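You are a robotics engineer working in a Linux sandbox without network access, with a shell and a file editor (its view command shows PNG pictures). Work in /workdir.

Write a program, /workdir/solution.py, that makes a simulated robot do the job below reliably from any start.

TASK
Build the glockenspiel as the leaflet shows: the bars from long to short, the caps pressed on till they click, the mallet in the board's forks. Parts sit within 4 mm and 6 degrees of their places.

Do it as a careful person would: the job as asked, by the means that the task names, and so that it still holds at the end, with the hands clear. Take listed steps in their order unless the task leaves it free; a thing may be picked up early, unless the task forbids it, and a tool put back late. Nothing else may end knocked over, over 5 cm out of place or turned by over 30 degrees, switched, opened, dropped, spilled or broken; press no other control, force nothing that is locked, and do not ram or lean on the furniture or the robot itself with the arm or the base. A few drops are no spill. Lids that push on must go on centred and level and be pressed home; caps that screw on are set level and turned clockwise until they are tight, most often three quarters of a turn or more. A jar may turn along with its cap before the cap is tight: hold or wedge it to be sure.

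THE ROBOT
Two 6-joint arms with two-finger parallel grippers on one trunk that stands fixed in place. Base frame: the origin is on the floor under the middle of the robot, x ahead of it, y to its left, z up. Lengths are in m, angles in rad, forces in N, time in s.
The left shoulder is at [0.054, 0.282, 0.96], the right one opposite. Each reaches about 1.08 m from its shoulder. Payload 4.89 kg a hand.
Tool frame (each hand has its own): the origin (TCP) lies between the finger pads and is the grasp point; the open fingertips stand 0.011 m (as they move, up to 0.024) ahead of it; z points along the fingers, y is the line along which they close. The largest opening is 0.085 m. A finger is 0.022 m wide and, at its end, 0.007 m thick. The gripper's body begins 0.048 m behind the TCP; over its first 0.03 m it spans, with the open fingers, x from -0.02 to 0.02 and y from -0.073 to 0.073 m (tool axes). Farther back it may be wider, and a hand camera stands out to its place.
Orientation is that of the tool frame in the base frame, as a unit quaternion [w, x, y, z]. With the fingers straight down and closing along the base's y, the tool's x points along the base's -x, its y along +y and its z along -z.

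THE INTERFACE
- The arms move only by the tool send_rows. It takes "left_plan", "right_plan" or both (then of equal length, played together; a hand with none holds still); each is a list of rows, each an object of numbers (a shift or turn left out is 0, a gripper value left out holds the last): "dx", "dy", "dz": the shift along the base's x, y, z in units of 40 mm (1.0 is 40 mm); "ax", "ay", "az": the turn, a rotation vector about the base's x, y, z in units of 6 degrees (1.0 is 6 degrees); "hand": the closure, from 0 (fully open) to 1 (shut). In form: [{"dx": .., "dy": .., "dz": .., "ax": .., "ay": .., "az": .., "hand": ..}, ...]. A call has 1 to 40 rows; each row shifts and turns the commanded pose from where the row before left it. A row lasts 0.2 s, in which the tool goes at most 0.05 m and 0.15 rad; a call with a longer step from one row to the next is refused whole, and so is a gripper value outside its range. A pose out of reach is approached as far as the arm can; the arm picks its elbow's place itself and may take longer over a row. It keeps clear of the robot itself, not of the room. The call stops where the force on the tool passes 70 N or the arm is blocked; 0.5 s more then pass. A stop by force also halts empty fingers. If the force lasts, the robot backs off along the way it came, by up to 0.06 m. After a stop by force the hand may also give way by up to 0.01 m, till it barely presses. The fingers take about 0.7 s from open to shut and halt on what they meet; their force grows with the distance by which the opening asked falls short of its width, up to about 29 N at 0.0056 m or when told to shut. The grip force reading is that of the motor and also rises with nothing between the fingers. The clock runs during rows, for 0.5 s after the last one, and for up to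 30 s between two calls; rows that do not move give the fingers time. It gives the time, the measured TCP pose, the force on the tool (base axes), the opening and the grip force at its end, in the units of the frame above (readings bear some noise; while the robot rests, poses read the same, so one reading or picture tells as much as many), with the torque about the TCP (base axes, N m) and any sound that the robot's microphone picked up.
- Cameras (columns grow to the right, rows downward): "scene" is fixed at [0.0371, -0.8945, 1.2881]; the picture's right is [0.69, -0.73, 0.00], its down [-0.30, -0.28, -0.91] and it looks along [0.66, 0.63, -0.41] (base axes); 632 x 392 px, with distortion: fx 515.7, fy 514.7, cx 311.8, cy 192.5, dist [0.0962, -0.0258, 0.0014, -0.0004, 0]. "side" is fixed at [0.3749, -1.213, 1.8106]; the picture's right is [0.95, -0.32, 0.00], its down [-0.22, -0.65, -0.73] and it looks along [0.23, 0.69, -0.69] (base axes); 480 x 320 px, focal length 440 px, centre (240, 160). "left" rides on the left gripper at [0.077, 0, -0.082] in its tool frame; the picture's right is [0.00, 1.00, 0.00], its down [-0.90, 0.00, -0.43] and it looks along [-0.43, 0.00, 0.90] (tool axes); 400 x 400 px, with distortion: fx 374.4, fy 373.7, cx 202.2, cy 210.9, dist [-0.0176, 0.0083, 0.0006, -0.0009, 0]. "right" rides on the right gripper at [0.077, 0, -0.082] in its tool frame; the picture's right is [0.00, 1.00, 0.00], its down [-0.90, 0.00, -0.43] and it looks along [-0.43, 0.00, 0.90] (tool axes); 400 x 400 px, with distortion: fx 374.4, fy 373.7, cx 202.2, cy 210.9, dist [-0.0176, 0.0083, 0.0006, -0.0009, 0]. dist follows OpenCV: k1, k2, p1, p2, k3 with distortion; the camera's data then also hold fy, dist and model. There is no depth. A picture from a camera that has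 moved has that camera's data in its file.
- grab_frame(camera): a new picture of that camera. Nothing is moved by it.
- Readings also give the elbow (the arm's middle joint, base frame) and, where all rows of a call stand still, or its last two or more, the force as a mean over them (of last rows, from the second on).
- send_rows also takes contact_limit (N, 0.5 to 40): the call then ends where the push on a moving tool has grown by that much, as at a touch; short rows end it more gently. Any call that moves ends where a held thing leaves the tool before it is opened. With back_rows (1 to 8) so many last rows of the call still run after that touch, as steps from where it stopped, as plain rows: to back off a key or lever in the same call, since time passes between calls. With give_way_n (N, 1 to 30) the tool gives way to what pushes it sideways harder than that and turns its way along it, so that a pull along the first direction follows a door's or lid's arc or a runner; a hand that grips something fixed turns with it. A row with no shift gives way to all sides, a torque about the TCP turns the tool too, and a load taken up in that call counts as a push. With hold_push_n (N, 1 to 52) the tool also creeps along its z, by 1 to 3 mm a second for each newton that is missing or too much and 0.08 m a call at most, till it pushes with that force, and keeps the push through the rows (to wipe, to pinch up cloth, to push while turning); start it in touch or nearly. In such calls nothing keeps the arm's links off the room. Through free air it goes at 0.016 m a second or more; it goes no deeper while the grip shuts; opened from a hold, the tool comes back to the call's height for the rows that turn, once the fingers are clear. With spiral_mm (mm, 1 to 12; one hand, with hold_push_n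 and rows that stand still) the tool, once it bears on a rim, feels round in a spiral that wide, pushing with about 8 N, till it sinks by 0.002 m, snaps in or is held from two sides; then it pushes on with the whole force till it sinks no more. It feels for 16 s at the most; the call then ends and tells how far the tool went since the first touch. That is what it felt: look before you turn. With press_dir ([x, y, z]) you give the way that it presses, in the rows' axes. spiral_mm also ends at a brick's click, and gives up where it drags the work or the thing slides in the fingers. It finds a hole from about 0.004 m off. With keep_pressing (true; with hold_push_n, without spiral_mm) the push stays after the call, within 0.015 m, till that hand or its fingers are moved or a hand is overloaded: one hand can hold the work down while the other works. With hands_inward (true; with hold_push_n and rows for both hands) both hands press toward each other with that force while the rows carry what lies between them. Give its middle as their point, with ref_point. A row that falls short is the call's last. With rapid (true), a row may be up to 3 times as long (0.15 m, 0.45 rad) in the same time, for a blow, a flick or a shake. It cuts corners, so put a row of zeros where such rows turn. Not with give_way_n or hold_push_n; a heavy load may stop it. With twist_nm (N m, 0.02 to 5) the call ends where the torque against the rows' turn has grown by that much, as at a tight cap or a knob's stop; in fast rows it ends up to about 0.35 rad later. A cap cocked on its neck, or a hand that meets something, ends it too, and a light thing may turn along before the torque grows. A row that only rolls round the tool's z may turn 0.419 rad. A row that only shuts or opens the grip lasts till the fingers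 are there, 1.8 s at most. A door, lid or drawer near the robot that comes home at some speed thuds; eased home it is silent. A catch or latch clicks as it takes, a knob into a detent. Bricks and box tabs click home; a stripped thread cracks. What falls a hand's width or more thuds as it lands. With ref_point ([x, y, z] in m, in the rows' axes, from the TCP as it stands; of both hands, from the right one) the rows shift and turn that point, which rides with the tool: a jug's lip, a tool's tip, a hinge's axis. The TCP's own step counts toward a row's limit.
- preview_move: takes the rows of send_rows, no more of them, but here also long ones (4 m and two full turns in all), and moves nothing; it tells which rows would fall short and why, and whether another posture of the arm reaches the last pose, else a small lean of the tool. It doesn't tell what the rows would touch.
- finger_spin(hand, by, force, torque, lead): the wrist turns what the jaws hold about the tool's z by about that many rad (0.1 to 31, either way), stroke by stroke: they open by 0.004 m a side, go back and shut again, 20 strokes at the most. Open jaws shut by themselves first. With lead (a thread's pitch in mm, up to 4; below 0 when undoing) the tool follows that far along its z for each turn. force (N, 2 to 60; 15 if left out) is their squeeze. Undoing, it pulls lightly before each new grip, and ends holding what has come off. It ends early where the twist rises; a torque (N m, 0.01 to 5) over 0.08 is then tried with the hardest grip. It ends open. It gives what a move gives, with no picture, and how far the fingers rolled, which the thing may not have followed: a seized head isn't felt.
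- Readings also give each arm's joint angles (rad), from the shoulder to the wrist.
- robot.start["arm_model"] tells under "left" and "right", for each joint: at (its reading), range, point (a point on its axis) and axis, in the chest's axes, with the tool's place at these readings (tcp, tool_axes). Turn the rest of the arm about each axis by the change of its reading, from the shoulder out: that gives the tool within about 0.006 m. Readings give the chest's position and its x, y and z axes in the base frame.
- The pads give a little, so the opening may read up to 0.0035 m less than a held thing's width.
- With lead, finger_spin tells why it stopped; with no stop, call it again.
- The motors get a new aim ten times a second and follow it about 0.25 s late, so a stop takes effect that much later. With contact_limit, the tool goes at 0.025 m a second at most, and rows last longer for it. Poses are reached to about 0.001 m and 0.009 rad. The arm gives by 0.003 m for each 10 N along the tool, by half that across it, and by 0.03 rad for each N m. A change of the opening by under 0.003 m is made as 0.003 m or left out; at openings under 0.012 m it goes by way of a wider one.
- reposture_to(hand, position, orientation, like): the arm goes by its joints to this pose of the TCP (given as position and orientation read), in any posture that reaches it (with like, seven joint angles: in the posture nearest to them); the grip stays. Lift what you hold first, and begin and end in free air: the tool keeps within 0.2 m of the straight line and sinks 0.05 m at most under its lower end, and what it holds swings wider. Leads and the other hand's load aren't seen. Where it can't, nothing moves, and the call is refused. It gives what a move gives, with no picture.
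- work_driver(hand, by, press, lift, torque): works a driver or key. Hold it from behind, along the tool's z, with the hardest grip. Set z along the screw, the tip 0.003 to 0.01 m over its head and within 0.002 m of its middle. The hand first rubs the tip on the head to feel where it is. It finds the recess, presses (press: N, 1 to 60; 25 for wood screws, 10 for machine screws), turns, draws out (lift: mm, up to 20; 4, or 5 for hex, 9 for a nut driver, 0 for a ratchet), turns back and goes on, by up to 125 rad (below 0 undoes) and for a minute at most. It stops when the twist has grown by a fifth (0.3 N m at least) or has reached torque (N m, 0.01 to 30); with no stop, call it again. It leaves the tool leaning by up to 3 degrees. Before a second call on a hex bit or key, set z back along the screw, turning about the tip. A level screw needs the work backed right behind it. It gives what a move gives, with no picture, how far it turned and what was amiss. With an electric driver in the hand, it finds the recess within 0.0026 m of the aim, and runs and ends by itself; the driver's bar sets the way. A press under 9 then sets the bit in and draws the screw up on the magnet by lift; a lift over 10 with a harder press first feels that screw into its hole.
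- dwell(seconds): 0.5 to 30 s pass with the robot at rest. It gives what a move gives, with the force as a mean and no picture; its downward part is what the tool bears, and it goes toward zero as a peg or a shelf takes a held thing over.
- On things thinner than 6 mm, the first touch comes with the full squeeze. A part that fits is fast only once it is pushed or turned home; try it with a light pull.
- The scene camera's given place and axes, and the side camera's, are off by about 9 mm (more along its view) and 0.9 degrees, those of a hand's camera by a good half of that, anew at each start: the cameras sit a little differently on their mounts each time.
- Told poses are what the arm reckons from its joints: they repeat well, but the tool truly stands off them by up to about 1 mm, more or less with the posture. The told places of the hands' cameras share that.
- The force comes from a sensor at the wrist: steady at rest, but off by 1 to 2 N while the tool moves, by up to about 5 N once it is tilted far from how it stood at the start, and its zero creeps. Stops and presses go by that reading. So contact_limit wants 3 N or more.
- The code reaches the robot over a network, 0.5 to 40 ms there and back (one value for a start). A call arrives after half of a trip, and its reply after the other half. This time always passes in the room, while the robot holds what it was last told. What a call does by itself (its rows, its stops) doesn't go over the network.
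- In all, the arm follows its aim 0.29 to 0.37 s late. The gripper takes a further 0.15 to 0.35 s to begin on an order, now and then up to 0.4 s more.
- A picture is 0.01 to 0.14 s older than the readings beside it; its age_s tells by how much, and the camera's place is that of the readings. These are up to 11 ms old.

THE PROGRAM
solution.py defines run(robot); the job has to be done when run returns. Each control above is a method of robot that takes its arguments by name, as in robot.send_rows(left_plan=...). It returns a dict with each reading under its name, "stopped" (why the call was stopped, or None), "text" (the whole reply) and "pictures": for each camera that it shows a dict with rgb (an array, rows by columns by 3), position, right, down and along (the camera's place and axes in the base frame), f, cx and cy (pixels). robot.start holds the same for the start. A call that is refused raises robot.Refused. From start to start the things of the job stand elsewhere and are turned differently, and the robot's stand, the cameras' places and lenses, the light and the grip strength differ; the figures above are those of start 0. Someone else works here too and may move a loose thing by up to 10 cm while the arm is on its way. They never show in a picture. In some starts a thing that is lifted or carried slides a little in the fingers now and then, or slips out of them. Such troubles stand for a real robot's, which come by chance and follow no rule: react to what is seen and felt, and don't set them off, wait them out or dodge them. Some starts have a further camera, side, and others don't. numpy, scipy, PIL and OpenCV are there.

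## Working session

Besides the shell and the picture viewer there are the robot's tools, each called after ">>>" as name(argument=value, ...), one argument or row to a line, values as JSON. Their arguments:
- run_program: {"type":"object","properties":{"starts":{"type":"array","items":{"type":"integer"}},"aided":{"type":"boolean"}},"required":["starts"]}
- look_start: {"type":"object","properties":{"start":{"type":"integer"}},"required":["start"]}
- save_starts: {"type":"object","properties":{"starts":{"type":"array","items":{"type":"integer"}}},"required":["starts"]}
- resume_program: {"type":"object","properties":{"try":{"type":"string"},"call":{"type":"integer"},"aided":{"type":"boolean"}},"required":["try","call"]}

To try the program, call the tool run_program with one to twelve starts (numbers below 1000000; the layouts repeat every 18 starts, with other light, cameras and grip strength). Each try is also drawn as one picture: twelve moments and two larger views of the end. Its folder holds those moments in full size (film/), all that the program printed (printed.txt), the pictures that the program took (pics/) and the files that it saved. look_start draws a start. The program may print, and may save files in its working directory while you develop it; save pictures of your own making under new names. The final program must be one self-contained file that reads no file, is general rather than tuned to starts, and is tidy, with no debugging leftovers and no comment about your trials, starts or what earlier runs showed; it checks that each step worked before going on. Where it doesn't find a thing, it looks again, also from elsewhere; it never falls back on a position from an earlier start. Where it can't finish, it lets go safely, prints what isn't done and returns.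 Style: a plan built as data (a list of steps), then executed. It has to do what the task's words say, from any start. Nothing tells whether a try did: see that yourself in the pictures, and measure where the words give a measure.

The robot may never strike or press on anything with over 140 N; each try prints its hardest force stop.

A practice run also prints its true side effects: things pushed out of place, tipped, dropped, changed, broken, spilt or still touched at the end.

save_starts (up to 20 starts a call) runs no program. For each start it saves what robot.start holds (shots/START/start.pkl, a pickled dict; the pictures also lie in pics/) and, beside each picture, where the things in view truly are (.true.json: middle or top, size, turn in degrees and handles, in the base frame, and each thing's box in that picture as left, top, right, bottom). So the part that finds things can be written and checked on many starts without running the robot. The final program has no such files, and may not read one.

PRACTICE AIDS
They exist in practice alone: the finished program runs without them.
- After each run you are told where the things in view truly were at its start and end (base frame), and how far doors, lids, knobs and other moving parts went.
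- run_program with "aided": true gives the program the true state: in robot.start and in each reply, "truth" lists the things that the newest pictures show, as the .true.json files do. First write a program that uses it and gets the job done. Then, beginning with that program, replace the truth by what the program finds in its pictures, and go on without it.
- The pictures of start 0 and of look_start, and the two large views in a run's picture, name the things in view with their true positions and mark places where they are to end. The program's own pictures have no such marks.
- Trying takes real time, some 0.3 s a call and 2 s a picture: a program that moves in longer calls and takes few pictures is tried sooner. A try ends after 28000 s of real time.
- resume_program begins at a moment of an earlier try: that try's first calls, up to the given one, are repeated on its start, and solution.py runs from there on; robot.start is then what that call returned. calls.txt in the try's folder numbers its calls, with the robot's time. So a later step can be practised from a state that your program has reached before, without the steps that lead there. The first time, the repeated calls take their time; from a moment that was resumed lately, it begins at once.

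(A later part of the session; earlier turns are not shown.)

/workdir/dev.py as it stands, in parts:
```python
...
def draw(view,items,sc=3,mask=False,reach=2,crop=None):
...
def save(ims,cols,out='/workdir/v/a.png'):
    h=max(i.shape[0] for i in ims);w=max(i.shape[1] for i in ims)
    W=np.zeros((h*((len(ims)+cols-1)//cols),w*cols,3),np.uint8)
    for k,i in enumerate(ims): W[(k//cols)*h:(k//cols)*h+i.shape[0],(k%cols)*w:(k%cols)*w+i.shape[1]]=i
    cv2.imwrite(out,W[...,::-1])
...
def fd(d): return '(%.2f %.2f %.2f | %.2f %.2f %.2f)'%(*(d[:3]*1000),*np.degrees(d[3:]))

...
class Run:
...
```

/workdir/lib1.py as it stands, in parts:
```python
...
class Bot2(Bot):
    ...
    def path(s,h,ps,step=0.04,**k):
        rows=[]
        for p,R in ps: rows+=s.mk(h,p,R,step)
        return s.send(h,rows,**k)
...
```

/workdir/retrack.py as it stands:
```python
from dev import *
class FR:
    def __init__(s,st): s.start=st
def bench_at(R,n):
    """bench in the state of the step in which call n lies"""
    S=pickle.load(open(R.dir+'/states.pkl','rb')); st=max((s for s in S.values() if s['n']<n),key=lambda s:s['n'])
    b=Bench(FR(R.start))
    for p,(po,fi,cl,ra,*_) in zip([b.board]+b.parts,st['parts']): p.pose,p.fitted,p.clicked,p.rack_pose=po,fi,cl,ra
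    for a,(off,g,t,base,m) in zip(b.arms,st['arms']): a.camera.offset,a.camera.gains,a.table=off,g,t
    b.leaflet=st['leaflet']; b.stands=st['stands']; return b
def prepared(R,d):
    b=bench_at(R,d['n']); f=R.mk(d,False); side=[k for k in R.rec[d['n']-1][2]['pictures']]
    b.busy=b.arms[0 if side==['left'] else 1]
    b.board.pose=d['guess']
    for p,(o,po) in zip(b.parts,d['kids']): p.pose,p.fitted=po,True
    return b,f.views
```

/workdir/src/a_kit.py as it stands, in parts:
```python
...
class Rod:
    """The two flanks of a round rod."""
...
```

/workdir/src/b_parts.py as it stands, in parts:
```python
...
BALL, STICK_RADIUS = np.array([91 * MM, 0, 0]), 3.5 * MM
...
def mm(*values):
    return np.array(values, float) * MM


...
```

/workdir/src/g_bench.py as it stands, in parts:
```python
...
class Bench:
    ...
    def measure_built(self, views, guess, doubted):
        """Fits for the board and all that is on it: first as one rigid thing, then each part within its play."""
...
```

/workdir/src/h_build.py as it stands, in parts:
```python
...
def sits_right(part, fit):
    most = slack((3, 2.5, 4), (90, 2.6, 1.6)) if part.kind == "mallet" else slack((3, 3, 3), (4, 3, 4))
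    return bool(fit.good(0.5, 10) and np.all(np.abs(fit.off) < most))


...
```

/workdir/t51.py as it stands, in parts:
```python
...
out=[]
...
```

>>> run_program(
  starts=[130,131,135,137,138,139,140,141,142,143,144,145],
)

```text
start 130: the program ran to its end; ended at 769 s after 508 calls; force stops 0; side effects: none; picture: runs/038_start130/film.png
truly, at the start (base frame, m): glockenspiel board middle [0.856, -0.088, 0.735], turned 90.0 degrees; red felted rail middle [0.821, -0.284, 0.739], turned 2.0 degrees; green felted rail middle [0.965, -0.393, 0.736], turned -1.0 degrees; red bar middle [0.732, 0.267, 0.734], turned -90.0 degrees; orange bar middle [0.924, 0.18, 0.734], turned -109.0 degrees; yellow bar middle [0.731, 0.157, 0.734], turned -90.0 degrees; green bar middle [0.96, 0.284, 0.734], turned -109.0 degrees; teal bar middle [0.906, 0.128, 0.734], turned -109.0 degrees; blue bar middle [0.732, 0.322, 0.734], turned -90.0 degrees; purple bar middle [0.942, 0.232, 0.734], turned -109.0 degrees; pink bar middle [0.731, 0.212, 0.734], turned -90.0 degrees; mallet middle [0.679, -0.019, 0.741], turned -74.0 degrees; pin cap middle [0.668, -0.334, 0.726], turned -75.0 degrees; pin cap middle [0.789, -0.383, 0.726], turned -106.0 degrees; pin cap middle [0.832, -0.428, 0.726], turned 32.0 degrees; pin cap middle [0.694, -0.187, 0.726], turned -60.0 degrees
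truly, at the end (base frame, m): glockenspiel board middle [0.857, -0.087, 0.735], turned 90.0 degrees; red felted rail middle [0.803, -0.088, 0.748], turned 87.0 degrees; green felted rail middle [0.877, -0.088, 0.745], turned 94.0 degrees; red bar middle [0.84, -0.199, 0.753], turned -89.0 degrees; orange bar middle [0.839, -0.168, 0.753], turned -90.0 degrees; yellow bar middle [0.839, -0.137, 0.753], turned -90.0 degrees; green bar middle [0.839, -0.104, 0.753], turned -90.0 degrees; teal bar middle [0.839, -0.072, 0.753], turned -90.0 degrees; blue bar middle [0.839, -0.04, 0.753], turned -90.0 degrees; purple bar middle [0.838, -0.008, 0.753], turned -90.0 degrees; pink bar middle [0.838, 0.024, 0.753], turned -90.0 degrees; mallet middle [0.952, -0.087, 0.746], turned 91.0 degrees; pin cap middle [0.798, -0.168, 0.763], turned -29.0 degrees; pin cap middle [0.8, -0.136, 0.763], turned -61.0 degrees; pin cap middle [0.803, -0.072, 0.763], turned 122.0 degrees; pin cap middle [0.797, -0.2, 0.763], turned -44.0 degrees
Trying to fit the red bar: it slipped out of the fingers.
Trying to fit the orange bar: it slipped out of the fingers.

start 131: the program ran to its end; ended at 634 s after 447 calls; force stops 0; side effects: none; picture: runs/038_start131/film.png
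truly, at the start (base frame, m): glockenspiel board middle [0.79, -0.095, 0.735], turned -96.0 degrees; red felted rail middle [0.743, -0.314, 0.739], turned 0.0 degrees; green felted rail middle [0.728, -0.385, 0.736], turned 0.0 degrees; red bar middle [0.66, 0.23, 0.734], turned -88.0 degrees; orange bar middle [0.91, 0.205, 0.734], turned -123.0 degrees; yellow bar middle [0.664, 0.121, 0.734], turned -88.0 degrees; green bar middle [0.969, 0.297, 0.734], turned -123.0 degrees; teal bar middle [0.88, 0.159, 0.734], turned -123.0 degrees; blue bar middle [0.658, 0.285, 0.734], turned -88.0 degrees; purple bar middle [0.939, 0.251, 0.734], turned -123.0 degrees; pink bar middle [0.662, 0.175, 0.734], turned -88.0 degrees; mallet middle [0.608, -0.099, 0.741], turned -99.0 degrees; pin cap middle [0.567, -0.325, 0.726], turned -17.0 degrees; pin cap middle [0.92, -0.48, 0.726], turned 178.0 degrees; pin cap middle [0.94, -0.301, 0.726], turned 146.0 degrees; pin cap middle [0.779, -0.484, 0.726], turned 89.0 degrees
truly, at the end (base frame, m): glockenspiel board middle [0.792, -0.095, 0.735], turned -96.0 degrees; red felted rail middle [0.848, -0.1, 0.748], turned 81.0 degrees; green felted rail middle [0.773, -0.092, 0.745], turned 87.0 degrees; red bar middle [0.823, 0.016, 0.753], turned -96.0 degrees; orange bar middle [0.82, -0.016, 0.753], turned -97.0 degrees; yellow bar middle [0.815, -0.048, 0.753], turned -96.0 degrees; green bar middle [0.812, -0.079, 0.753], turned -96.0 degrees; teal bar middle [0.809, -0.112, 0.753], turned -96.0 degrees; blue bar middle [0.806, -0.143, 0.753], turned -96.0 degrees; purple bar middle [0.802, -0.175, 0.753], turned -96.0 degrees; pink bar middle [0.799, -0.208, 0.753], turned -96.0 degrees; mallet middle [0.697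, -0.084, 0.746], turned -95.0 degrees; pin cap middle [0.85, -0.084, 0.763], turned 23.0 degrees; pin cap middle [0.845, -0.116, 0.763], turned -128.0 degrees; pin cap middle [0.861, -0.021, 0.763], turned -161.0 degrees; pin cap middle [0.84, -0.147, 0.763], turned 144.0 degrees

start 135: the program ran to its end; ended at 675 s after 462 calls; force stops 0; side effects: none; picture: runs/038_start135/film.png
truly, at the start (base frame, m): glockenspiel board middle [0.877, -0.016, 0.735], turned -175.0 degrees; red felted rail middle [0.861, -0.215, 0.739], turned -8.0 degrees; green felted rail middle [0.773, -0.334, 0.736], turned 172.0 degrees; red bar middle [0.716, 0.308, 0.734], turned -101.0 degrees; orange bar middle [0.948, 0.232, 0.734], turned -110.0 degrees; yellow bar middle [0.695, 0.2, 0.734], turned -101.0 degrees; green bar middle [0.985, 0.336, 0.734], turned -110.0 degrees; teal bar middle [0.929, 0.181, 0.734], turned -110.0 degrees; blue bar middle [0.727, 0.362, 0.734], turned -101.0 degrees; purple bar middle [0.966, 0.284, 0.734], turned -110.0 degrees; pink bar middle [0.705, 0.254, 0.734], turned -101.0 degrees; mallet middle [0.656, -0.082, 0.741], turned -79.0 degrees; pin cap middle [0.773, -0.453, 0.726], turned -102.0 degrees; pin cap middle [0.802, -0.492, 0.726], turned 155.0 degrees; pin cap middle [0.74, -0.477, 0.726], turned -15.0 degrees; pin cap middle [0.946, -0.416, 0.726], turned 98.0 degrees
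truly, at the end (base frame, m): glockenspiel board middle [0.878, -0.016, 0.735], turned -175.0 degrees; red felted rail middle [0.884, -0.07, 0.748], turned 2.0 degrees; green felted rail middle [0.877, 0.003, 0.745], turned -172.0 degrees; red bar middle [0.992, -0.023, 0.753], turned -176.0 degrees; orange bar middle [0.96, -0.027, 0.753], turned -175.0 degrees; yellow bar middle [0.929, -0.03, 0.753], turned -174.0 degrees; green bar middle [0.896, -0.031, 0.753], turned -175.0 degrees; teal bar middle [0.864, -0.035, 0.753], turned -175.0 degrees; blue bar middle [0.833, -0.037, 0.753], turned -175.0 degrees; purple bar middle [0.801, -0.04, 0.753], turned -176.0 degrees; pink bar middle [0.769, -0.043, 0.753], turned -175.0 degrees; mallet middle [0.87, 0.079, 0.746], turned -175.0 degrees; pin cap middle [0.9, -0.07, 0.763], turned -67.0 degrees; pin cap middle [0.804, -0.073, 0.763], turned 174.0 degrees; pin cap middle [0.836, -0.072, 0.763], turned 4.0 degrees; pin cap middle [0.996, -0.067, 0.763], turned 119.0 degrees

start 137: the program ran to its end; ended at 905 s after 599 calls; force stops 0; side effects: none; picture: runs/038_start137/film.png
truly, at the start (base frame, m): glockenspiel board middle [0.813, 0.015, 0.735], turned -86.0 degrees; red felted rail middle [0.84, -0.196, 0.739], turned 175.0 degrees; green felted rail middle [0.764, -0.283, 0.736], turned 176.0 degrees; red bar middle [0.674, 0.335, 0.734], turned -91.0 degrees; orange bar middle [0.879, 0.273, 0.734], turned -91.0 degrees; yellow bar middle [0.671, 0.225, 0.734], turned -91.0 degrees; green bar middle [0.881, 0.383, 0.734], turned -91.0 degrees; teal bar middle [0.878, 0.218, 0.734], turned -91.0 degrees; blue bar middle [0.675, 0.39, 0.734], turned -91.0 degrees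; purple bar middle [0.88, 0.328, 0.734], turned -91.0 degrees; pink bar middle [0.672, 0.28, 0.734], turned -91.0 degrees; mallet middle [0.623, 0.078, 0.741], turned -94.0 degrees; pin cap middle [0.697, -0.412, 0.726], turned -131.0 degrees; pin cap middle [0.626, -0.155, 0.726], turned 69.0 degrees; pin cap middle [0.877, -0.385, 0.726], turned -3.0 degrees; pin cap middle [0.633, -0.102, 0.726], turned 26.0 degrees
truly, at the end (base frame, m): glockenspiel board middle [0.815, 0.015, 0.735], turned -86.0 degrees; red felted rail middle [0.871, 0.02, 0.748], turned -90.0 degrees; green felted rail middle [0.796, 0.014, 0.745], turned -83.0 degrees; red bar middle [0.827, 0.128, 0.753], turned -86.0 degrees; orange bar middle [0.829, 0.098, 0.753], turned -86.0 degrees; yellow bar middle [0.831, 0.066, 0.753], turned -86.0 degrees; green bar middle [0.833, 0.033, 0.753], turned -86.0 degrees; teal bar middle [0.835, 0.001, 0.753], turned -86.0 degrees; blue bar middle [0.837, -0.031, 0.753], turned -86.0 degrees; purple bar middle [0.838, -0.063, 0.753], turned -86.0 degrees; pink bar middle [0.841, -0.095, 0.753], turned -86.0 degrees; mallet middle [0.721, 0.01, 0.746], turned -86.0 degrees; pin cap middle [0.871, -0.029, 0.763], turned -67.0 degrees; pin cap middle [0.87, 0.1, 0.763], turned 35.0 degrees; pin cap middle [0.871, 0.036, 0.763], turned 61.0 degrees; pin cap middle [0.87, 0.132, 0.763], turned 14.0 degrees
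Trying to fit the pink bar: it slipped out of the fingers.
Trying to fit the pink bar's cap: it slipped out of the fingers.

start 138: the program ran to its end; ended at 644 s after 432 calls; force stops 0; side effects: none; picture: runs/038_start138/film.png
truly, at the start (base frame, m): glockenspiel board middle [0.809, -0.048, 0.735], turned 95.0 degrees; red felted rail middle [0.753, -0.268, 0.739], turned 2.0 degrees; green felted rail middle [0.738, -0.308, 0.736], turned 2.0 degrees; red bar middle [0.655, 0.279, 0.734], turned -79.0 degrees; orange bar middle [0.846, 0.213, 0.734], turned -84.0 degrees; yellow bar middle [0.676, 0.171, 0.734], turned -79.0 degrees; green bar middle [0.834, 0.322, 0.734], turned -84.0 degrees; teal bar middle [0.852, 0.158, 0.734], turned -84.0 degrees; blue bar middle [0.644, 0.333, 0.734], turned -79.0 degrees; purple bar middle [0.84, 0.268, 0.734], turned -84.0 degrees; pink bar middle [0.665, 0.225, 0.734], turned -79.0 degrees; mallet middle [0.589, 0.005, 0.741], turned -91.0 degrees; pin cap middle [0.918, -0.404, 0.726], turned 25.0 degrees; pin cap middle [0.767, -0.402, 0.726], turned -8.0 degrees; pin cap middle [0.651, -0.447, 0.726], turned 152.0 degrees; pin cap middle [0.774, -0.364, 0.726], turned -13.0 degrees
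truly, at the end (base frame, m): glockenspiel board middle [0.811, -0.048, 0.735], turned 95.0 degrees; red felted rail middle [0.756, -0.053, 0.748], turned 91.0 degrees; green felted rail middle [0.83, -0.047, 0.745], turned 98.0 degrees; red bar middle [0.802, -0.163, 0.753], turned -85.0 degrees; orange bar middle [0.799, -0.131, 0.753], turned -85.0 degrees; yellow bar middle [0.796, -0.098, 0.753], turned -85.0 degrees; green bar middle [0.794, -0.067, 0.753], turned -85.0 degrees; teal bar middle [0.791, -0.035, 0.753], turned -85.0 degrees; blue bar middle [0.789, -0.003, 0.753], turned -86.0 degrees; purple bar middle [0.786, 0.029, 0.753], turned -86.0 degrees; pink bar middle [0.783, 0.061, 0.753], turned -85.0 degrees; mallet middle [0.905, -0.041, 0.746], turned 95.0 degrees; pin cap middle [0.755, -0.005, 0.763], turned 121.0 degrees; pin cap middle [0.757, -0.101, 0.763], turned 57.0 degrees; pin cap middle [0.754, 0.027, 0.763], turned -114.0 degrees; pin cap middle [0.758, -0.133, 0.763], turned 6.0 degrees

start 139: the program ran to its end; ended at 786 s after 496 calls; force stops 0; side effects: none; picture: runs/038_start139/film.png
truly, at the start (base frame, m): glockenspiel board middle [0.788, 0.07, 0.735], turned -88.0 degrees; red felted rail middle [0.744, -0.156, 0.739], turned -11.0 degrees; green felted rail middle [0.756, -0.222, 0.736], turned 2.0 degrees; red bar middle [0.694, 0.382, 0.734], turned -92.0 degrees; orange bar middle [0.877, 0.342, 0.734], turned -76.0 degrees; yellow bar middle [0.69, 0.272, 0.734], turned -92.0 degrees; green bar middle [0.849, 0.449, 0.734], turned -76.0 degrees; teal bar middle [0.89, 0.289, 0.734], turned -76.0 degrees; blue bar middle [0.696, 0.437, 0.734], turned -92.0 degrees; purple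 bar middle [0.863, 0.396, 0.734], turned -76.0 degrees; pink bar middle [0.692, 0.327, 0.734], turned -92.0 degrees; mallet middle [0.61, 0.091, 0.741], turned -85.0 degrees; pin cap middle [0.675, -0.337, 0.726], turned 132.0 degrees; pin cap middle [0.881, -0.262, 0.726], turned 97.0 degrees; pin cap middle [0.81, -0.269, 0.726], turned -25.0 degrees; pin cap middle [0.954, -0.037, 0.726], turned 163.0 degrees
truly, at the end (base frame, m): glockenspiel board middle [0.79, 0.067, 0.735], turned -88.0 degrees; red felted rail middle [0.846, 0.068, 0.748], turned -92.0 degrees; green felted rail middle [0.77, 0.067, 0.745], turned 95.0 degrees; red bar middle [0.805, 0.181, 0.753], turned -89.0 degrees; orange bar middle [0.806, 0.148, 0.753], turned -89.0 degrees; yellow bar middle [0.807, 0.117, 0.753], turned -89.0 degrees; green bar middle [0.808, 0.084, 0.753], turned -88.0 degrees; teal bar middle [0.809, 0.053, 0.753], turned -89.0 degrees; blue bar middle [0.81, 0.021, 0.753], turned -89.0 degrees; purple bar middle [0.811, -0.011, 0.753], turned -89.0 degrees; pink bar middle [0.812, -0.044, 0.753], turned -89.0 degrees; mallet middle [0.695, 0.065, 0.746], turned -88.0 degrees; pin cap middle [0.845, 0.052, 0.763], turned -166.0 degrees; pin cap middle [0.848, 0.148, 0.763], turned 158.0 degrees; pin cap middle [0.847, 0.116, 0.763], turned 40.0 degrees; pin cap middle [0.849, 0.18, 0.763], turned 169.0 degrees
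Trying to fit the green rail: the green rail isn't in the hand.

start 140: the program ran to its end; ended at 781 s after 508 calls; force stops 0; side effects: none; picture: runs/038_start140/film.png
truly, at the start (base frame, m): glockenspiel board middle [0.886, -0.045, 0.735], turned 85.0 degrees; red felted rail middle [0.843, -0.247, 0.739], turned 0.0 degrees; green felted rail middle [0.904, -0.294, 0.736], turned 3.0 degrees; red bar middle [0.765, 0.275, 0.734], turned -96.0 degrees; orange bar middle [0.971, 0.27, 0.734], turned -76.0 degrees; yellow bar middle [0.754, 0.165, 0.734], turned -96.0 degrees; green bar middle [0.945, 0.377, 0.734], turned -76.0 degrees; teal bar middle [0.983, 0.217, 0.734], turned -76.0 degrees; blue bar middle [0.771, 0.33, 0.734], turned -96.0 degrees; purple bar middle [0.958, 0.324, 0.734], turned -76.0 degrees; pink bar middle [0.76, 0.22, 0.734], turned -96.0 degrees; mallet middle [0.706, -0.037, 0.741], turned -89.0 degrees; pin cap middle [0.749, -0.463, 0.726], turned -164.0 degrees; pin cap middle [0.703, -0.387, 0.726], turned 53.0 degrees; pin cap middle [1.091, -0.394, 0.726], turned 91.0 degrees; pin cap middle [1.009, -0.446, 0.726], turned 72.0 degrees
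truly, at the end (base frame, m): glockenspiel board middle [0.888, -0.045, 0.735], turned 85.0 degrees; red felted rail middle [0.833, -0.041, 0.748], turned 82.0 degrees; green felted rail middle [0.908, -0.046, 0.745], turned 89.0 degrees; red bar middle [0.86, -0.155, 0.753], turned -95.0 degrees; orange bar middle [0.863, -0.123, 0.753], turned -95.0 degrees; yellow bar middle [0.866, -0.091, 0.753], turned -95.0 degrees; green bar middle [0.868, -0.059, 0.753], turned -95.0 degrees; teal bar middle [0.871, -0.027, 0.753], turned -94.0 degrees; blue bar middle [0.873, 0.005, 0.753], turned -94.0 degrees; purple bar middle [0.876, 0.036, 0.753], turned -94.0 degrees; pink bar middle [0.879, 0.069, 0.753], turned -94.0 degrees; mallet middle [0.982, -0.053, 0.746], turned 85.0 degrees; pin cap middle [0.844, 0.039, 0.763], turned -79.0 degrees; pin cap middle [0.835, -0.025, 0.763], turned 138.0 degrees; pin cap middle [0.84, 0.007, 0.763], turned 131.0 degrees; pin cap middle [0.849, 0.071, 0.763], turned 128.0 degrees
Trying to fit the purple bar: it slipped out of the fingers.
Trying to check the instrument: not seen in place: mallet.

start 141: the program ran to its end; ended at 693 s after 474 calls; force stops 0; side effects: none; picture: runs/038_start141/film.png
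truly, at the start (base frame, m): glockenspiel board middle [0.882, -0.096, 0.735], turned -105.0 degrees; red felted rail middle [0.805, -0.323, 0.739], turned -2.0 degrees; green felted rail middle [0.849, -0.373, 0.736], turned 2.0 degrees; red bar middle [0.73, 0.285, 0.734], turned -96.0 degrees; orange bar middle [0.908, 0.211, 0.734], turned -108.0 degrees; yellow bar middle [0.719, 0.175, 0.734], turned -96.0 degrees; green bar middle [0.943, 0.316, 0.734], turned -108.0 degrees; teal bar middle [0.891, 0.159, 0.734], turned -108.0 degrees; blue bar middle [0.735, 0.34, 0.734], turned -96.0 degrees; purple bar middle [0.926, 0.264, 0.734], turned -108.0 degrees; pink bar middle [0.725, 0.23, 0.734], turned -96.0 degrees; mallet middle [0.676, -0.18, 0.741], turned -98.0 degrees; pin cap middle [0.696, -0.417, 0.726], turned -54.0 degrees; pin cap middle [0.653, -0.375, 0.726], turned -25.0 degrees; pin cap middle [0.729, -0.471, 0.726], turned 100.0 degrees; pin cap middle [0.633, -0.318, 0.726], turned 139.0 degrees
truly, at the end (base frame, m): glockenspiel board middle [0.884, -0.094, 0.735], turned -105.0 degrees; red felted rail middle [0.938, -0.108, 0.748], turned 72.0 degrees; green felted rail middle [0.865, -0.089, 0.745], turned 79.0 degrees; red bar middle [0.931, 0.01, 0.753], turned -105.0 degrees; orange bar middle [0.923, -0.021, 0.753], turned -105.0 degrees; yellow bar middle [0.915, -0.052, 0.753], turned -105.0 degrees; green bar middle [0.906, -0.083, 0.753], turned -105.0 degrees; teal bar middle [0.898, -0.114, 0.753], turned -105.0 degrees; blue bar middle [0.89, -0.144, 0.753], turned -105.0 degrees; purple bar middle [0.881, -0.176, 0.753], turned -105.0 degrees; pink bar middle [0.873, -0.207, 0.753], turned -105.0 degrees; mallet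 middle [0.792, -0.07, 0.746], turned -104.0 degrees; pin cap middle [0.923, -0.154, 0.763], turned -10.0 degrees; pin cap middle [0.943, -0.093, 0.763], turned 34.0 degrees; pin cap middle [0.913, -0.184, 0.763], turned 144.0 degrees; pin cap middle [0.963, -0.032, 0.763], turned 167.0 degrees

start 142: the program ran to its end; ended at 627 s after 447 calls; force stops 0; side effects: none; picture: runs/038_start142/film.png
truly, at the start (base frame, m): glockenspiel board middle [0.777, -0.079, 0.735], turned -91.0 degrees; red felted rail middle [0.766, -0.26, 0.739], turned 0.0 degrees; green felted rail middle [0.777, -0.297, 0.736], turned 0.0 degrees; red bar middle [0.666, 0.275, 0.734], turned -90.0 degrees; orange bar middle [0.869, 0.257, 0.734], turned -117.0 degrees; yellow bar middle [0.665, 0.165, 0.734], turned -90.0 degrees; green bar middle [0.918, 0.355, 0.734], turned -117.0 degrees; teal bar middle [0.844, 0.207, 0.734], turned -117.0 degrees; blue bar middle [0.667, 0.33, 0.734], turned -90.0 degrees; purple bar middle [0.893, 0.306, 0.734], turned -117.0 degrees; pink bar middle [0.666, 0.22, 0.734], turned -90.0 degrees; mallet middle [0.609, -0.029, 0.741], turned -84.0 degrees; pin cap middle [0.786, -0.355, 0.726], turned -26.0 degrees; pin cap middle [0.983, -0.326, 0.726], turned -72.0 degrees; pin cap middle [0.953, -0.086, 0.726], turned 126.0 degrees; pin cap middle [0.731, -0.433, 0.726], turned 84.0 degrees
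truly, at the end (base frame, m): glockenspiel board middle [0.778, -0.078, 0.735], turned -91.0 degrees; red felted rail middle [0.834, -0.079, 0.748], turned 86.0 degrees; green felted rail middle [0.759, -0.078, 0.745], turned 92.0 degrees; red bar middle [0.798, 0.035, 0.753], turned -91.0 degrees; orange bar middle [0.798, 0.001, 0.753], turned -90.0 degrees; yellow bar middle [0.798, -0.031, 0.753], turned -91.0 degrees; green bar middle [0.797, -0.063, 0.753], turned -91.0 degrees; teal bar middle [0.797, -0.095, 0.753], turned -90.0 degrees; blue bar middle [0.796, -0.127, 0.753], turned -91.0 degrees; purple bar middle [0.795, -0.158, 0.753], turned -90.0 degrees; pink bar middle [0.795, -0.191, 0.753], turned -90.0 degrees; mallet middle [0.683, -0.077, 0.746], turned -91.0 degrees; pin cap middle [0.838, -0.031, 0.763], turned 18.0 degrees; pin cap middle [0.835, -0.063, 0.763], turned -28.0 degrees; pin cap middle [0.843, 0.033, 0.763], turned 94.0 degrees; pin cap middle [0.828, -0.159, 0.763], turned 143.0 degrees

start 143: the program ran to its end; ended at 642 s after 446 calls; force stops 0; side effects: none; picture: runs/038_start143/film.png
truly, at the start (base frame, m): glockenspiel board middle [0.66, 0.467, 0.735], turned -38.0 degrees; red felted rail middle [0.826, 0.32, 0.739], turned 47.0 degrees; green felted rail middle [0.831, 0.216, 0.736], turned 39.0 degrees; red bar middle [0.315, 0.622, 0.734], turned -46.0 degrees; orange bar middle [0.498, 0.721, 0.734], turned -51.0 degrees; yellow bar middle [0.391, 0.542, 0.734], turned -46.0 degrees; green bar middle [0.429, 0.807, 0.734], turned -51.0 degrees; teal bar middle [0.532, 0.678, 0.734], turned -51.0 degrees; blue bar middle [0.277, 0.661, 0.734], turned -46.0 degrees; purple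 bar middle [0.464, 0.764, 0.734], turned -51.0 degrees; pink bar middle [0.353, 0.582, 0.734], turned -46.0 degrees; mallet middle [0.524, 0.318, 0.741], turned -41.0 degrees; pin cap middle [0.718, 0.177, 0.726], turned -164.0 degrees; pin cap middle [0.676, 0.215, 0.726], turned 158.0 degrees; pin cap middle [0.943, 0.163, 0.726], turned -171.0 degrees; pin cap middle [0.83, 0.015, 0.726], turned 132.0 degrees
truly, at the end (base frame, m): glockenspiel board middle [0.662, 0.467, 0.735], turned -38.0 degrees; red felted rail middle [0.697, 0.511, 0.748], turned -41.0 degrees; green felted rail middle [0.65, 0.452, 0.745], turned -34.0 degrees; red bar middle [0.585, 0.551, 0.753], turned -39.0 degrees; orange bar middle [0.61, 0.531, 0.753], turned -38.0 degrees; yellow bar middle [0.635, 0.512, 0.753], turned -38.0 degrees; green bar middle [0.66, 0.492, 0.753], turned -38.0 degrees; teal bar middle [0.686, 0.472, 0.753], turned -38.0 degrees; blue bar middle [0.711, 0.452, 0.753], turned -38.0 degrees; purple bar middle [0.736, 0.433, 0.753], turned -38.0 degrees; pink bar middle [0.762, 0.413, 0.753], turned -38.0 degrees; mallet middle [0.603, 0.393, 0.746], turned -38.0 degrees; pin cap middle [0.637, 0.564, 0.763], turned 174.0 degrees; pin cap middle [0.612, 0.585, 0.763], turned 166.0 degrees; pin cap middle [0.733, 0.479, 0.763], turned -179.0 degrees; pin cap middle [0.781, 0.437, 0.763], turned 124.0 degrees

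start 144: the program ran to its end; ended at 760 s after 500 calls; force stops 1, the hardest at 70 N; side effects: none; picture: runs/038_start144/film.png
truly, at the start (base frame, m): glockenspiel board middle [0.827, -0.09, 0.735], turned -93.0 degrees; red felted rail middle [0.769, -0.329, 0.739], turned -178.0 degrees; green felted rail middle [0.881, -0.572, 0.736], turned -76.0 degrees; red bar middle [0.717, 0.245, 0.734], turned -98.0 degrees; orange bar middle [0.97, 0.206, 0.734], turned -90.0 degrees; yellow bar middle [0.701, 0.136, 0.734], turned -98.0 degrees; green bar middle [0.97, 0.316, 0.734], turned -90.0 degrees; teal bar middle [0.97, 0.151, 0.734], turned -90.0 degrees; blue bar middle [0.725, 0.299, 0.734], turned -98.0 degrees; purple bar middle [0.97, 0.261, 0.734], turned -90.0 degrees; pink bar middle [0.709, 0.19, 0.734], turned -98.0 degrees; mallet middle [0.662, -0.013, 0.741], turned -96.0 degrees; pin cap middle [0.677, -0.386, 0.726], turned -179.0 degrees; pin cap middle [0.758, -0.42, 0.726], turned -43.0 degrees; pin cap middle [0.813, -0.366, 0.726], turned -170.0 degrees; pin cap middle [0.723, -0.387, 0.726], turned 35.0 degrees
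truly, at the end (base frame, m): glockenspiel board middle [0.828, -0.089, 0.735], turned -93.0 degrees; red felted rail middle [0.884, -0.092, 0.748], turned -97.0 degrees; green felted rail middle [0.809, -0.088, 0.745], turned 90.0 degrees; red bar middle [0.854, 0.021, 0.753], turned -93.0 degrees; orange bar middle [0.852, -0.011, 0.753], turned -93.0 degrees; yellow bar middle [0.85, -0.043, 0.753], turned -93.0 degrees; green bar middle [0.848, -0.074, 0.753], turned -93.0 degrees; teal bar middle [0.846, -0.106, 0.753], turned -93.0 degrees; blue bar middle [0.845, -0.138, 0.753], turned -93.0 degrees; purple bar middle [0.842, -0.17, 0.753], turned -93.0 degrees; pink bar middle [0.841, -0.202, 0.753], turned -93.0 degrees; mallet middle [0.733, -0.084, 0.746], turned -93.0 degrees; pin cap middle [0.875, -0.172, 0.763], turned -122.0 degrees; pin cap middle [0.879, -0.14, 0.763], turned 14.0 degrees; pin cap middle [0.89, -0.045, 0.763], turned -128.0 degrees; pin cap middle [0.886, -0.077, 0.763], turned 91.0 degrees
Trying to fit the red bar: it slipped out of the fingers.

start 145: the program ran to its end; ended at 651 s after 435 calls; force stops 0; side effects: none; picture: runs/038_start145/film.png
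truly, at the start (base frame, m): glockenspiel board middle [0.801, 0.017, 0.735], turned -85.0 degrees; red felted rail middle [0.739, -0.225, 0.739], turned -3.0 degrees; green felted rail middle [0.845, -0.268, 0.736], turned 2.0 degrees; red bar middle [0.674, 0.379, 0.734], turned -101.0 degrees; orange bar middle [0.844, 0.321, 0.734], turned -118.0 degrees; yellow bar middle [0.654, 0.271, 0.734], turned -101.0 degrees; green bar middle [0.895, 0.418, 0.734], turned -118.0 degrees; teal bar middle [0.819, 0.272, 0.734], turned -118.0 degrees; blue bar middle [0.685, 0.433, 0.734], turned -101.0 degrees; purple bar middle [0.87, 0.369, 0.734], turned -118.0 degrees; pink bar middle [0.664, 0.325, 0.734], turned -101.0 degrees; mallet middle [0.623, 0.0, 0.741], turned -86.0 degrees; pin cap middle [0.79, -0.182, 0.726], turned 96.0 degrees; pin cap middle [0.777, -0.342, 0.726], turned -106.0 degrees; pin cap middle [0.96, -0.37, 0.726], turned 145.0 degrees; pin cap middle [0.821, -0.364, 0.726], turned 6.0 degrees
truly, at the end (base frame, m): glockenspiel board middle [0.802, 0.017, 0.735], turned -85.0 degrees; red felted rail middle [0.858, 0.022, 0.748], turned 91.0 degrees; green felted rail middle [0.783, 0.016, 0.745], turned 98.0 degrees; red bar middle [0.812, 0.13, 0.753], turned -85.0 degrees; orange bar middle [0.814, 0.1, 0.753], turned -85.0 degrees; yellow bar middle [0.817, 0.067, 0.753], turned -86.0 degrees; green bar middle [0.82, 0.035, 0.753], turned -86.0 degrees; teal bar middle [0.822, 0.004, 0.753], turned -86.0 degrees; blue bar middle [0.824, -0.028, 0.753], turned -86.0 degrees; purple bar middle [0.827, -0.061, 0.753], turned -86.0 degrees; pink bar middle [0.829, -0.093, 0.753], turned -85.0 degrees; mallet middle [0.708, 0.01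, 0.746], turned -85.0 degrees; pin cap middle [0.855, 0.134, 0.763], turned 131.0 degrees; pin cap middle [0.858, 0.038, 0.763], turned -57.0 degrees; pin cap middle [0.86, -0.058, 0.763], turned -166.0 degrees; pin cap middle [0.858, 0.006, 0.763], turned 56.0 degrees
```

```bash
cd /workdir && d=$(ls -d runs/038_start144*); grep -n "passed its limit\|limit of\|overload" $d/log.txt | head; n=$(grep -n "passed its" $d/log.txt | head -1 | cut -d: -f1); python3 - <<'E'
from dev import *
R=Run('038_start144')
for i,(n,k,q) in enumerate(R.rec):
    if q.get('stopped') and 'changed' not in q['stopped']: print(i+1,n,{a:b for a,b in k.items() if 'plan' not in a},q['stopped'][:200])
E
d=$(ls -d runs/038_start140*); grep "seated mallet\|TROUBLE" $d/log.txt | cut -c1-150;  d=$(ls -d runs/038_start139*); grep -B8 "TROUBLE" $d/log.txt | cut -c1-170; python3 margins.py 038
```

```text
106 send_rows {} stopped in row 9 (left hand): the held thing left the tool; the commanded pose is now the measured one
324 send_rows {'hold_push_n': 52.0, 'press_dir': [0, 0, -1]} stopped in row 5 (left hand): the force on the tool passed its limit at 70 N (the readings are from after the stop); the commanded pose is now the measured one
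TROUBLE #221 it slipped out of the fingers
  seated mallet [469] (0.00 -0.00 0.00|-0.00 -0.00 -0.00) sup 0.34 n12
  seated mallet [469] (0.33 -0.36 -0.41|-0.00 0.65 -0.58) sup 0.95 n33
  seated mallet [471, 473, 475] (0.00 -0.00 0.00|-0.00 -0.00 -0.00) sup 0.67 n71
  seated mallet [471, 473, 475] (0.25 -0.13 0.24|-0.01 -0.37 -0.21) sup 0.91 n95
TROUBLE #475 not seen in place: mallet
  seated mallet [502, 504, 506] (-0.00 -0.00 0.00|-0.00 -0.00 -0.00) sup 0.54 n55
  seated mallet [502, 504, 506] (-0.33 -0.34 0.17|-0.01 -0.25 -0.53) sup 0.96 n91
  track 2 [91] (788.2 69.6 719.4|y-88.1 t0.0) d (-0.32 -0.63 0.15|-0.02 0.02 0.13) sup 0.99
   #92 travel r n9  t168 [768.6  68.7 806.3] F [-0.3, 0.4, -0.7] w15.9   
   #93 settle r n2  t169 [768.8  68.5 782. ] F [-0.3, 0.7, -0.2] w15.9   
   #94 settle r n4  t171 [768.4  68.7 781.6] F [-0.6, -0.1, -0.5] w14.7   
   #95 settle r n5  t171 [768.3  68.7 781.5] F [-1.2, -0.1, 0.5] w0.0 the held thing left the tool;   
   #96 settle r n4  t173 [768.5  68.8 781.3] F [-0.2, 0.6, 0.2] w0.0   
   #97 settle r n4  t174 [768.2  68.7 781.1] F [-0.3, 0.4, 0.1] w0.0   
   #98 settle r n4  t176 [768.3  68.6 781.5] F [-0.7, 0.7, 0.2] w0.0   
TROUBLE #98 the green rail isn't in the hand
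calibrate            n24   0.86 130 #9  | 0.86 138 #9  | 0.92 142 #9  | 0.95 140 #9 
confirm bar          n101  0.93 144 #141 red | 0.96 137 #302 pink | 0.96 140 #144 yellow | 0.96 140 #268 pink
confirm cap          n97   0.90 135 #298 yellow | 0.90 135 #414 pink | 0.90 139 #383 teal | 0.90 142 #318 green
confirm mallet       n12   0.89 143 #423 mallet | 0.97 130 #479 mallet | 0.97 140 #450 mallet | 1.00 131 #419 mallet
confirm rail         n24   0.94 145 #60 red | 0.95 131 #81 green | 0.95 137 #98 red | 0.95 138 #60 red
find_board           n12   0.98 140 #5  | 0.99 130 #5  | 0.99 138 #5  | 1.00 131 #5 
review bar           n104  0.92 142 #445 pink | 0.97 137 #597 teal | 0.97 139 #494 blue | 0.97 140 #506 red
review bar 1-off     n147  0.34 131 #445 orange a0 | 0.41 131 #445 red a0 | 0.45 141 #472 red a1 | 0.46 131 #445 pink a3
review cap           n104  0.74 130 #506 purple | 0.90 135 #460 teal | 0.90 137 #597 purple | 0.91 139 #494 purple
review cap 1-off     n206  0.48 140 #475 red a2 | 0.56 138 #430 green a2 | 0.58 138 #430 teal a2 | 0.58 138 #430 yellow a2
review mallet        n13   0.80 143 #444 mallet | 0.87 145 #433 mallet | 0.89 137 #597 mallet | 0.91 140 #475 mallet
review mallet 1-off  n24   0.67 140 #506 mallet a5 | 0.68 138 #430 mallet a0 | 0.71 145 #433 mallet a5 | 0.76 139 #494 mallet a5
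seated bar           n98   0.17 144 #113 red | 0.24 144 #107 red | 0.95 142 #230 purple | 0.95 144 #304 pink
seated bar 1-off     n165  0.51 142 #128 red a0 | 0.54 131 #119 red a1 | 0.57 139 #144 red a0 | 0.58 144 #107 red a5
seated cap           n96   0.77 137 #460 purple | 0.83 135 #268 red | 0.87 139 #322 orange | 0.87 142 #371 blue
seated cap 1-off     n161  0.28 143 #355 teal a2 | 0.29 140 #400 blue a2 | 0.39 143 #335 green a2 | 0.46 135 #408 purple a0
seated mallet        n12   0.78 143 #438 mallet | 0.94 130 #500 mallet | 0.95 140 #469 mallet | 1.00 131 #439 mallet
seated mallet 1-off  n20   0.59 145 #427 mallet a4 | 0.64 140 #469 mallet a5 | 0.72 131 #439 mallet a4 | 0.72 139 #488 mallet a0
seated rail          n24   0.93 137 #121 red | 0.95 131 #79 red | 0.95 145 #76 red | 0.96 131 #99 green
seated rail 1-off    n43   0.35 135 #95 green a2 | 0.45 142 #109 green a2 | 0.53 131 #99 green a2 | 0.57 142 #87 red a2
see_held bar         n406  0.89 143 #247 pink | 0.92 131 #239 pink | 0.93 130 #149 red | 0.93 130 #217 yellow
see_held cap         n305  0.39 135 #376 blue | 0.40 135 #418 pink | 0.55 135 #305 yellow | 0.55 135 #336 green
see_held mallet      n48   0.25 143 #435 mallet | 0.26 143 #430 mallet | 0.51 143 #427 mallet | 0.51 143 #433 mallet
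see_held rail        n102  0.89 144 #82 green | 0.92 137 #105 red | 0.95 137 #116 red | 0.95 138 #91 green
track                n757  0.68 144 #107/4 | 0.75 144 #113/4 | 0.83 131 #387/17 | 0.83 131 #409/18
```

```bash
cd /workdir && d=$(ls -d runs/038_start144*); grep -n -B14 -A14 "#324 " $d/log.txt | cut -c1-260; python3 - <<'E'
from dev import *
R=Run('038_start144'); print(R.rec[323][2]['text'])
E
sed -n '/^def aim_stick/,/^def /p' src/d_finding.py
```

```text
708-  fit see_held red bar's cap [317] (894.5 17.8 777.3|y-18.4 t0.3) d (-0.24 0.16 0.04|-0.02 -0.08 -0.00) sup 1.00 n9
709-  fit see_held red bar's cap [317] (894.5 17.8 777.3|y-18.4 t0.3) d (-0.24 0.16 0.04|-0.02 -0.08 -0.00) sup 1.00 n9
710-  track 11 [314, 317] (826.3 -90.0 720.6|y-93.5 t0.1) d (-0.13 -0.65 1.21|-0.05 -0.02 -0.11) sup 0.85
711-  track 11 [314, 317] (827.2 -90.0 719.4|y-93.3 t0.0) d (-0.21 0.32 -0.01|0.02 0.01 0.04) sup 0.94
712-   #318 lower l n1 {'contact_limit': 5.0} t481 [893.6  18.8 786.3] F [-0.7, 0.2, 1.2] w12.7 the force on the tool changed   
713-   #319 release l n1  t482 [893.5  18.8 786.3] F [-0.9, 0.0, 0.5] w19.7   
714-   #320 release l n4  t484 [893.1  18.9 836. ] F [-0.2, -0.3, -0.4] w19.7   
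715-  track 12 [321] (826.6 -90.0 719.9|y-93.5 t0.1) d (0.07 -0.66 0.46|-0.03 0.09 -0.16) sup 0.85
716-  seated red bar's cap [321] (0.00 0.00 0.00|-0.00 0.00 -0.00) sup 0.60 n16
717-  track 12 [321] (826.9 -90.0 719.5|y-93.4 t0.0) d (0.03 -0.30 0.08|-0.02 0.00 -0.06) sup 0.95
718-  seated red bar's cap [321] (0.73 0.93 -0.14|0.23 -0.01 -0.01) sup 1.00 n26
719-STEP press the red bar's cap home after #321
720-   #322 travel l n3  t485 [900.2  15.1 808.9] F [-1.0, 0.1, 0.4] w0.0   
721-   #323 touch_top l n1 {'contact_limit': 5.0} t487 [900.6  14.9 796.6] F [-0.6, 0.0, 1.7] w0.0 the force on the tool changed   
722:   #324 press l n8 {'hold_push_n': 52.0, 'press_dir': [0, 0, -1]} t488 [901.5  15.  795.2] F [-2.3, 0.4, 4.4] w0.0 the force on the tool passed i {'heard': 'snap', 'stops so far': '1, the hardest at 70 N'} 
723-   #325 press l n3 {'contact_limit': 15.0} t490 [901.2  14.8 833.1] F [-0.4, 0.3, -0.5] w0.0  {'stops so far': '1, the hardest at 70 N'} 
724-STEP fit the orange bar's cap after #325
725-plan orange bar's cap (876.9 -367.3 719.5|y0.0 t0.0) right lean 15 cant -0 x -4 open 29 turns 0 150 0.2s
726-   #326 travel l n19 {'contact_limit': 15.0} t520 [ 439.   452.3 1130.1] F [0.2, -0.3, -0.8] w85.3  {'stops so far': '1, the hardest at 70 N'} 
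727-   #327 travel r n17  t524 [ 872.9 -368.1  805.9] F [0.1, -1.1, -1.2] w28.9  {'stops so far': '1, the hardest at 70 N'} 
728-  fit confirm orange bar's cap [328] (877.8 -366.6 719.4|y0.0 t0.0) d (0.94 0.64 0.02|-0.00 0.00 0.02) sup 0.95 n25
729-   #329 grab r n1  t524 [ 874.3 -366.7  779.9] F [0.4, -1.4, -1.3] w28.9  {'stops so far': '1, the hardest at 70 N'} 
730-   #330 grab r n1 {'contact_limit': 5.0} t526 [ 874.5 -367.   747.9] F [0.4, -1.3, -0.9] w28.9  {'stops so far': '1, the hardest at 70 N'} 
731-   #331 grab r n1  t528 [ 874.5 -367.   747.9] F [0.3, -1.3, -1.0] w12.7  {'stops so far': '1, the hardest at 70 N'} 
732-  fit see_held orange bar's cap [332] (878.0 -366.9 719.5|y0.0 t0.1) d (0.19 -0.33 0.10|0.06 -0.13 0.00) sup 1.00 n9
733-  fit see_held orange bar's cap [332] (878.0 -366.9 719.5|y0.0 t0.1) d (0.19 -0.33 0.10|0.06 -0.13 0.00) sup 1.00 n9
734-   #333 travel r n4  t529 [ 874.  -367.   809.6] F [0.2, -1.1, -1.3] w12.7  {'stops so far': '1, the hardest at 70 N'} 
735-   #334 travel r n17  t533 [888.9 -16.1 833.6] F [-0.5, -0.7, -0.6] w12.7  {'stops so far': '1, the hardest at 70 N'} 
736-  fit see_held orange bar's cap [335] (890.4 -13.2 805.3|y56.7 t0.2) d (-0.17 0.34 0.07|-0.06 -0.23 -0.00) sup 1.00 n9
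time_s: 488.2
left_position: [0.9015, 0.015, 0.7952]
left_orientation: [0.087, 0.222, 0.971, -0.021]
left_contact_force: [-2.3, 0.4, 4.4]
left_mean force: [-1.51, -0.17, 14.76]
left_ft_torque: [-0.01, -0.04, 0.03]
left_width: 0.0
left_gripper_force: 34.2
left_joint angles: [0.297, 1.227, 0.0, 0.569, 1.972, 1.543, -0.15]
left_elbow: [0.441, 0.2961, 1.1032]
right_position: [0.4311, -0.4964, 1.13]
right_orientation: [0.001, 0.104, 0.995, -0.001]
right_contact_force: [-0.3, -1.0, -0.8]
right_mean force: [-0.38, -0.85, -0.17]
right_ft_torque: [0.15, -0.03, 0.01]
right_width: 0.0853
right_gripper_force: 0.0
right_joint angles: [-0.564, -0.33, 0.0, 1.876, 1.55, 1.573, -0.354]
right_elbow: [-0.053, -0.341, 1.3618]
left joints allow a turn about the tool's z of: [2.793, -3.142]
chest position: [-0.0001, -0.0001, 0.96]
chest axes: [[1.0, 0.0, 0.0004], [0.0, 1.0, 0.0], [-0.0004, 0.0, 1.0]]
heard: snap
stops so far: 1, the hardest at 70 N
stopped in row 5 (left hand): the force on the tool passed its limit at 70 N (the readings are from after the stop); the commanded pose is now the measured one
def aim_stick(fit, swing, tilt=0.0):
    """Swing and tilt a mallet's fit about its ball, by up to so much, to where the stick's two flanks show best.

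    A ball with no stick to be seen loses its support.
    """
    turns = [(0, pitch, yaw) for yaw in np.arange(-swing, swing, DEG / 4)
             for pitch in np.arange(-tilt, tilt + 1e-6, DEG / 2)]
    ball, ahead = apply(fit.pose, BALL), Rotation.from_rotvec(turns).apply((1, 0, 0))[:, None] @ fit.pose[:3, :3].T
    axis = ball - np.arange(14, 192, 3)[:, None] * MM * ahead
    score = np.zeros(len(turns))
    for view in fit.views:
        aside = unit(np.cross(ahead, view.eye - ball))
        step = max(0.5 * MM, np.linalg.norm(view.eye - ball) / view.focal[0])
        image = np.log(cv2.GaussianBlur(view.rgb, (0, 0), 0.6) + 0.03)
        contrast = 1.0
        for side in (-1, 1):
            inner, outer = (sample(image, view.project(axis + side * (STICK_RADIUS + out) * aside))
                            for out in (-step, step))
            contrast *= np.sqrt(np.minimum(np.linalg.norm(cv2.blur(outer - inner, (7, 1)), axis=2), 0.4))
        wood_or_glare = np.maximum(view.cue("wood"), ramp(view.rgb.min(2), 0.8, 0.9))
        score += np.mean(sample(wood_or_glare * view.free, view.project(axis)) * contrast, axis=1) / len(fit.views)
    best = np.argmax(score * (1 - 0.12 * np.linalg.norm(turns, axis=1) / swing))
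    fit.pose = fit.pose @ pose(BALL, turns[best]) @ pose(-BALL)
    fit.found *= ramp(score[best], 0.02, 0.08)


def shows_letter(bar_pose, view):
```

```bash
cd /workdir && cat > t66.py <<'E'
from retrack import *
ims=[]
for dn in sorted(glob.glob('runs/038*')):
    R=Run(os.path.basename(dn)); out=[]
    for d in [d for d in R.fits if d['who']=='track' and len(d['kids'])==19][1::2]:
        b,views=prepared(R,d)
        if len(views)>3: continue
        fits=b.measure_built(views,d['guess'],[b.mallet]); f=fits[b.mallet]
        out.append('%s %.2f'%(fd(f.off),f.support))
        if not sits_right(b.mallet,f):
            for v in views: ims.append(draw(v,[(f.outline+[Rod(mm(-102,0,0),mm(80,0,0),STICK_RADIUS,'any')],f.pose)],sc=1.5,reach=0))
    print(dn[-3:],' '.join(out))
save(ims,3)
E
python3 t66.py
```

```text
130 (0.70 -0.29 0.08 | 0.00 -0.14 0.42) 0.94 (0.05 -0.09 0.94 | -0.00 0.26 -0.14) 0.92
131 (-0.00 -0.19 -0.42 | 0.01 0.66 0.57) 1.00 (0.32 -0.23 0.90 | -0.00 0.32 0.46) 0.97
135 (0.65 0.09 -0.14 | 0.00 0.21 0.14) 1.00 (0.19 0.07 0.32 | -0.00 -0.49 0.12) 1.00
137 (0.30 0.58 -0.40 | 0.00 0.63 0.04) 1.00 (0.22 0.07 0.08 | -0.02 -0.12 0.15) 0.89
138 (0.16 0.39 -0.20 | 0.00 0.32 -0.26) 1.00 (-0.78 0.49 1.11 | -0.01 0.02 -0.08) 0.97
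139 (0.82 0.24 -0.45 | 0.00 0.70 0.38) 1.00 (0.10 0.20 0.90 | -0.00 0.34 0.37) 0.95
140 (0.33 -0.36 -0.41 | -0.00 0.65 -0.58) 0.95 (0.33 -3.72 -2.94 | -0.02 -2.36 2.02) 0.91 (-0.14 -2.32 -2.18 | -0.02 -1.80 0.73) 0.96
141 (0.34 0.18 -0.36 | 0.00 0.57 0.28) 1.00 (0.72 -0.67 2.70 | 0.02 1.00 0.69) 0.95
142 (-0.11 -0.31 -0.46 | 0.00 0.72 0.38) 1.00 (0.44 -0.41 1.01 | 0.01 0.16 0.28) 0.94
143 (0.63 0.60 0.06 | -0.00 -0.11 -0.81) 0.74 (-0.48 0.34 0.27 | 0.04 -0.43 -0.38) 0.80
144 (0.22 0.16 -0.09 | 0.00 0.13 0.25) 1.00 (0.40 0.09 0.31 | -0.02 -0.49 0.15) 0.96
145 (-0.27 0.17 -0.68 | 0.00 1.08 0.27) 1.00 (0.05 0.64 0.87 | 0.00 0.39 0.18) 0.87
```

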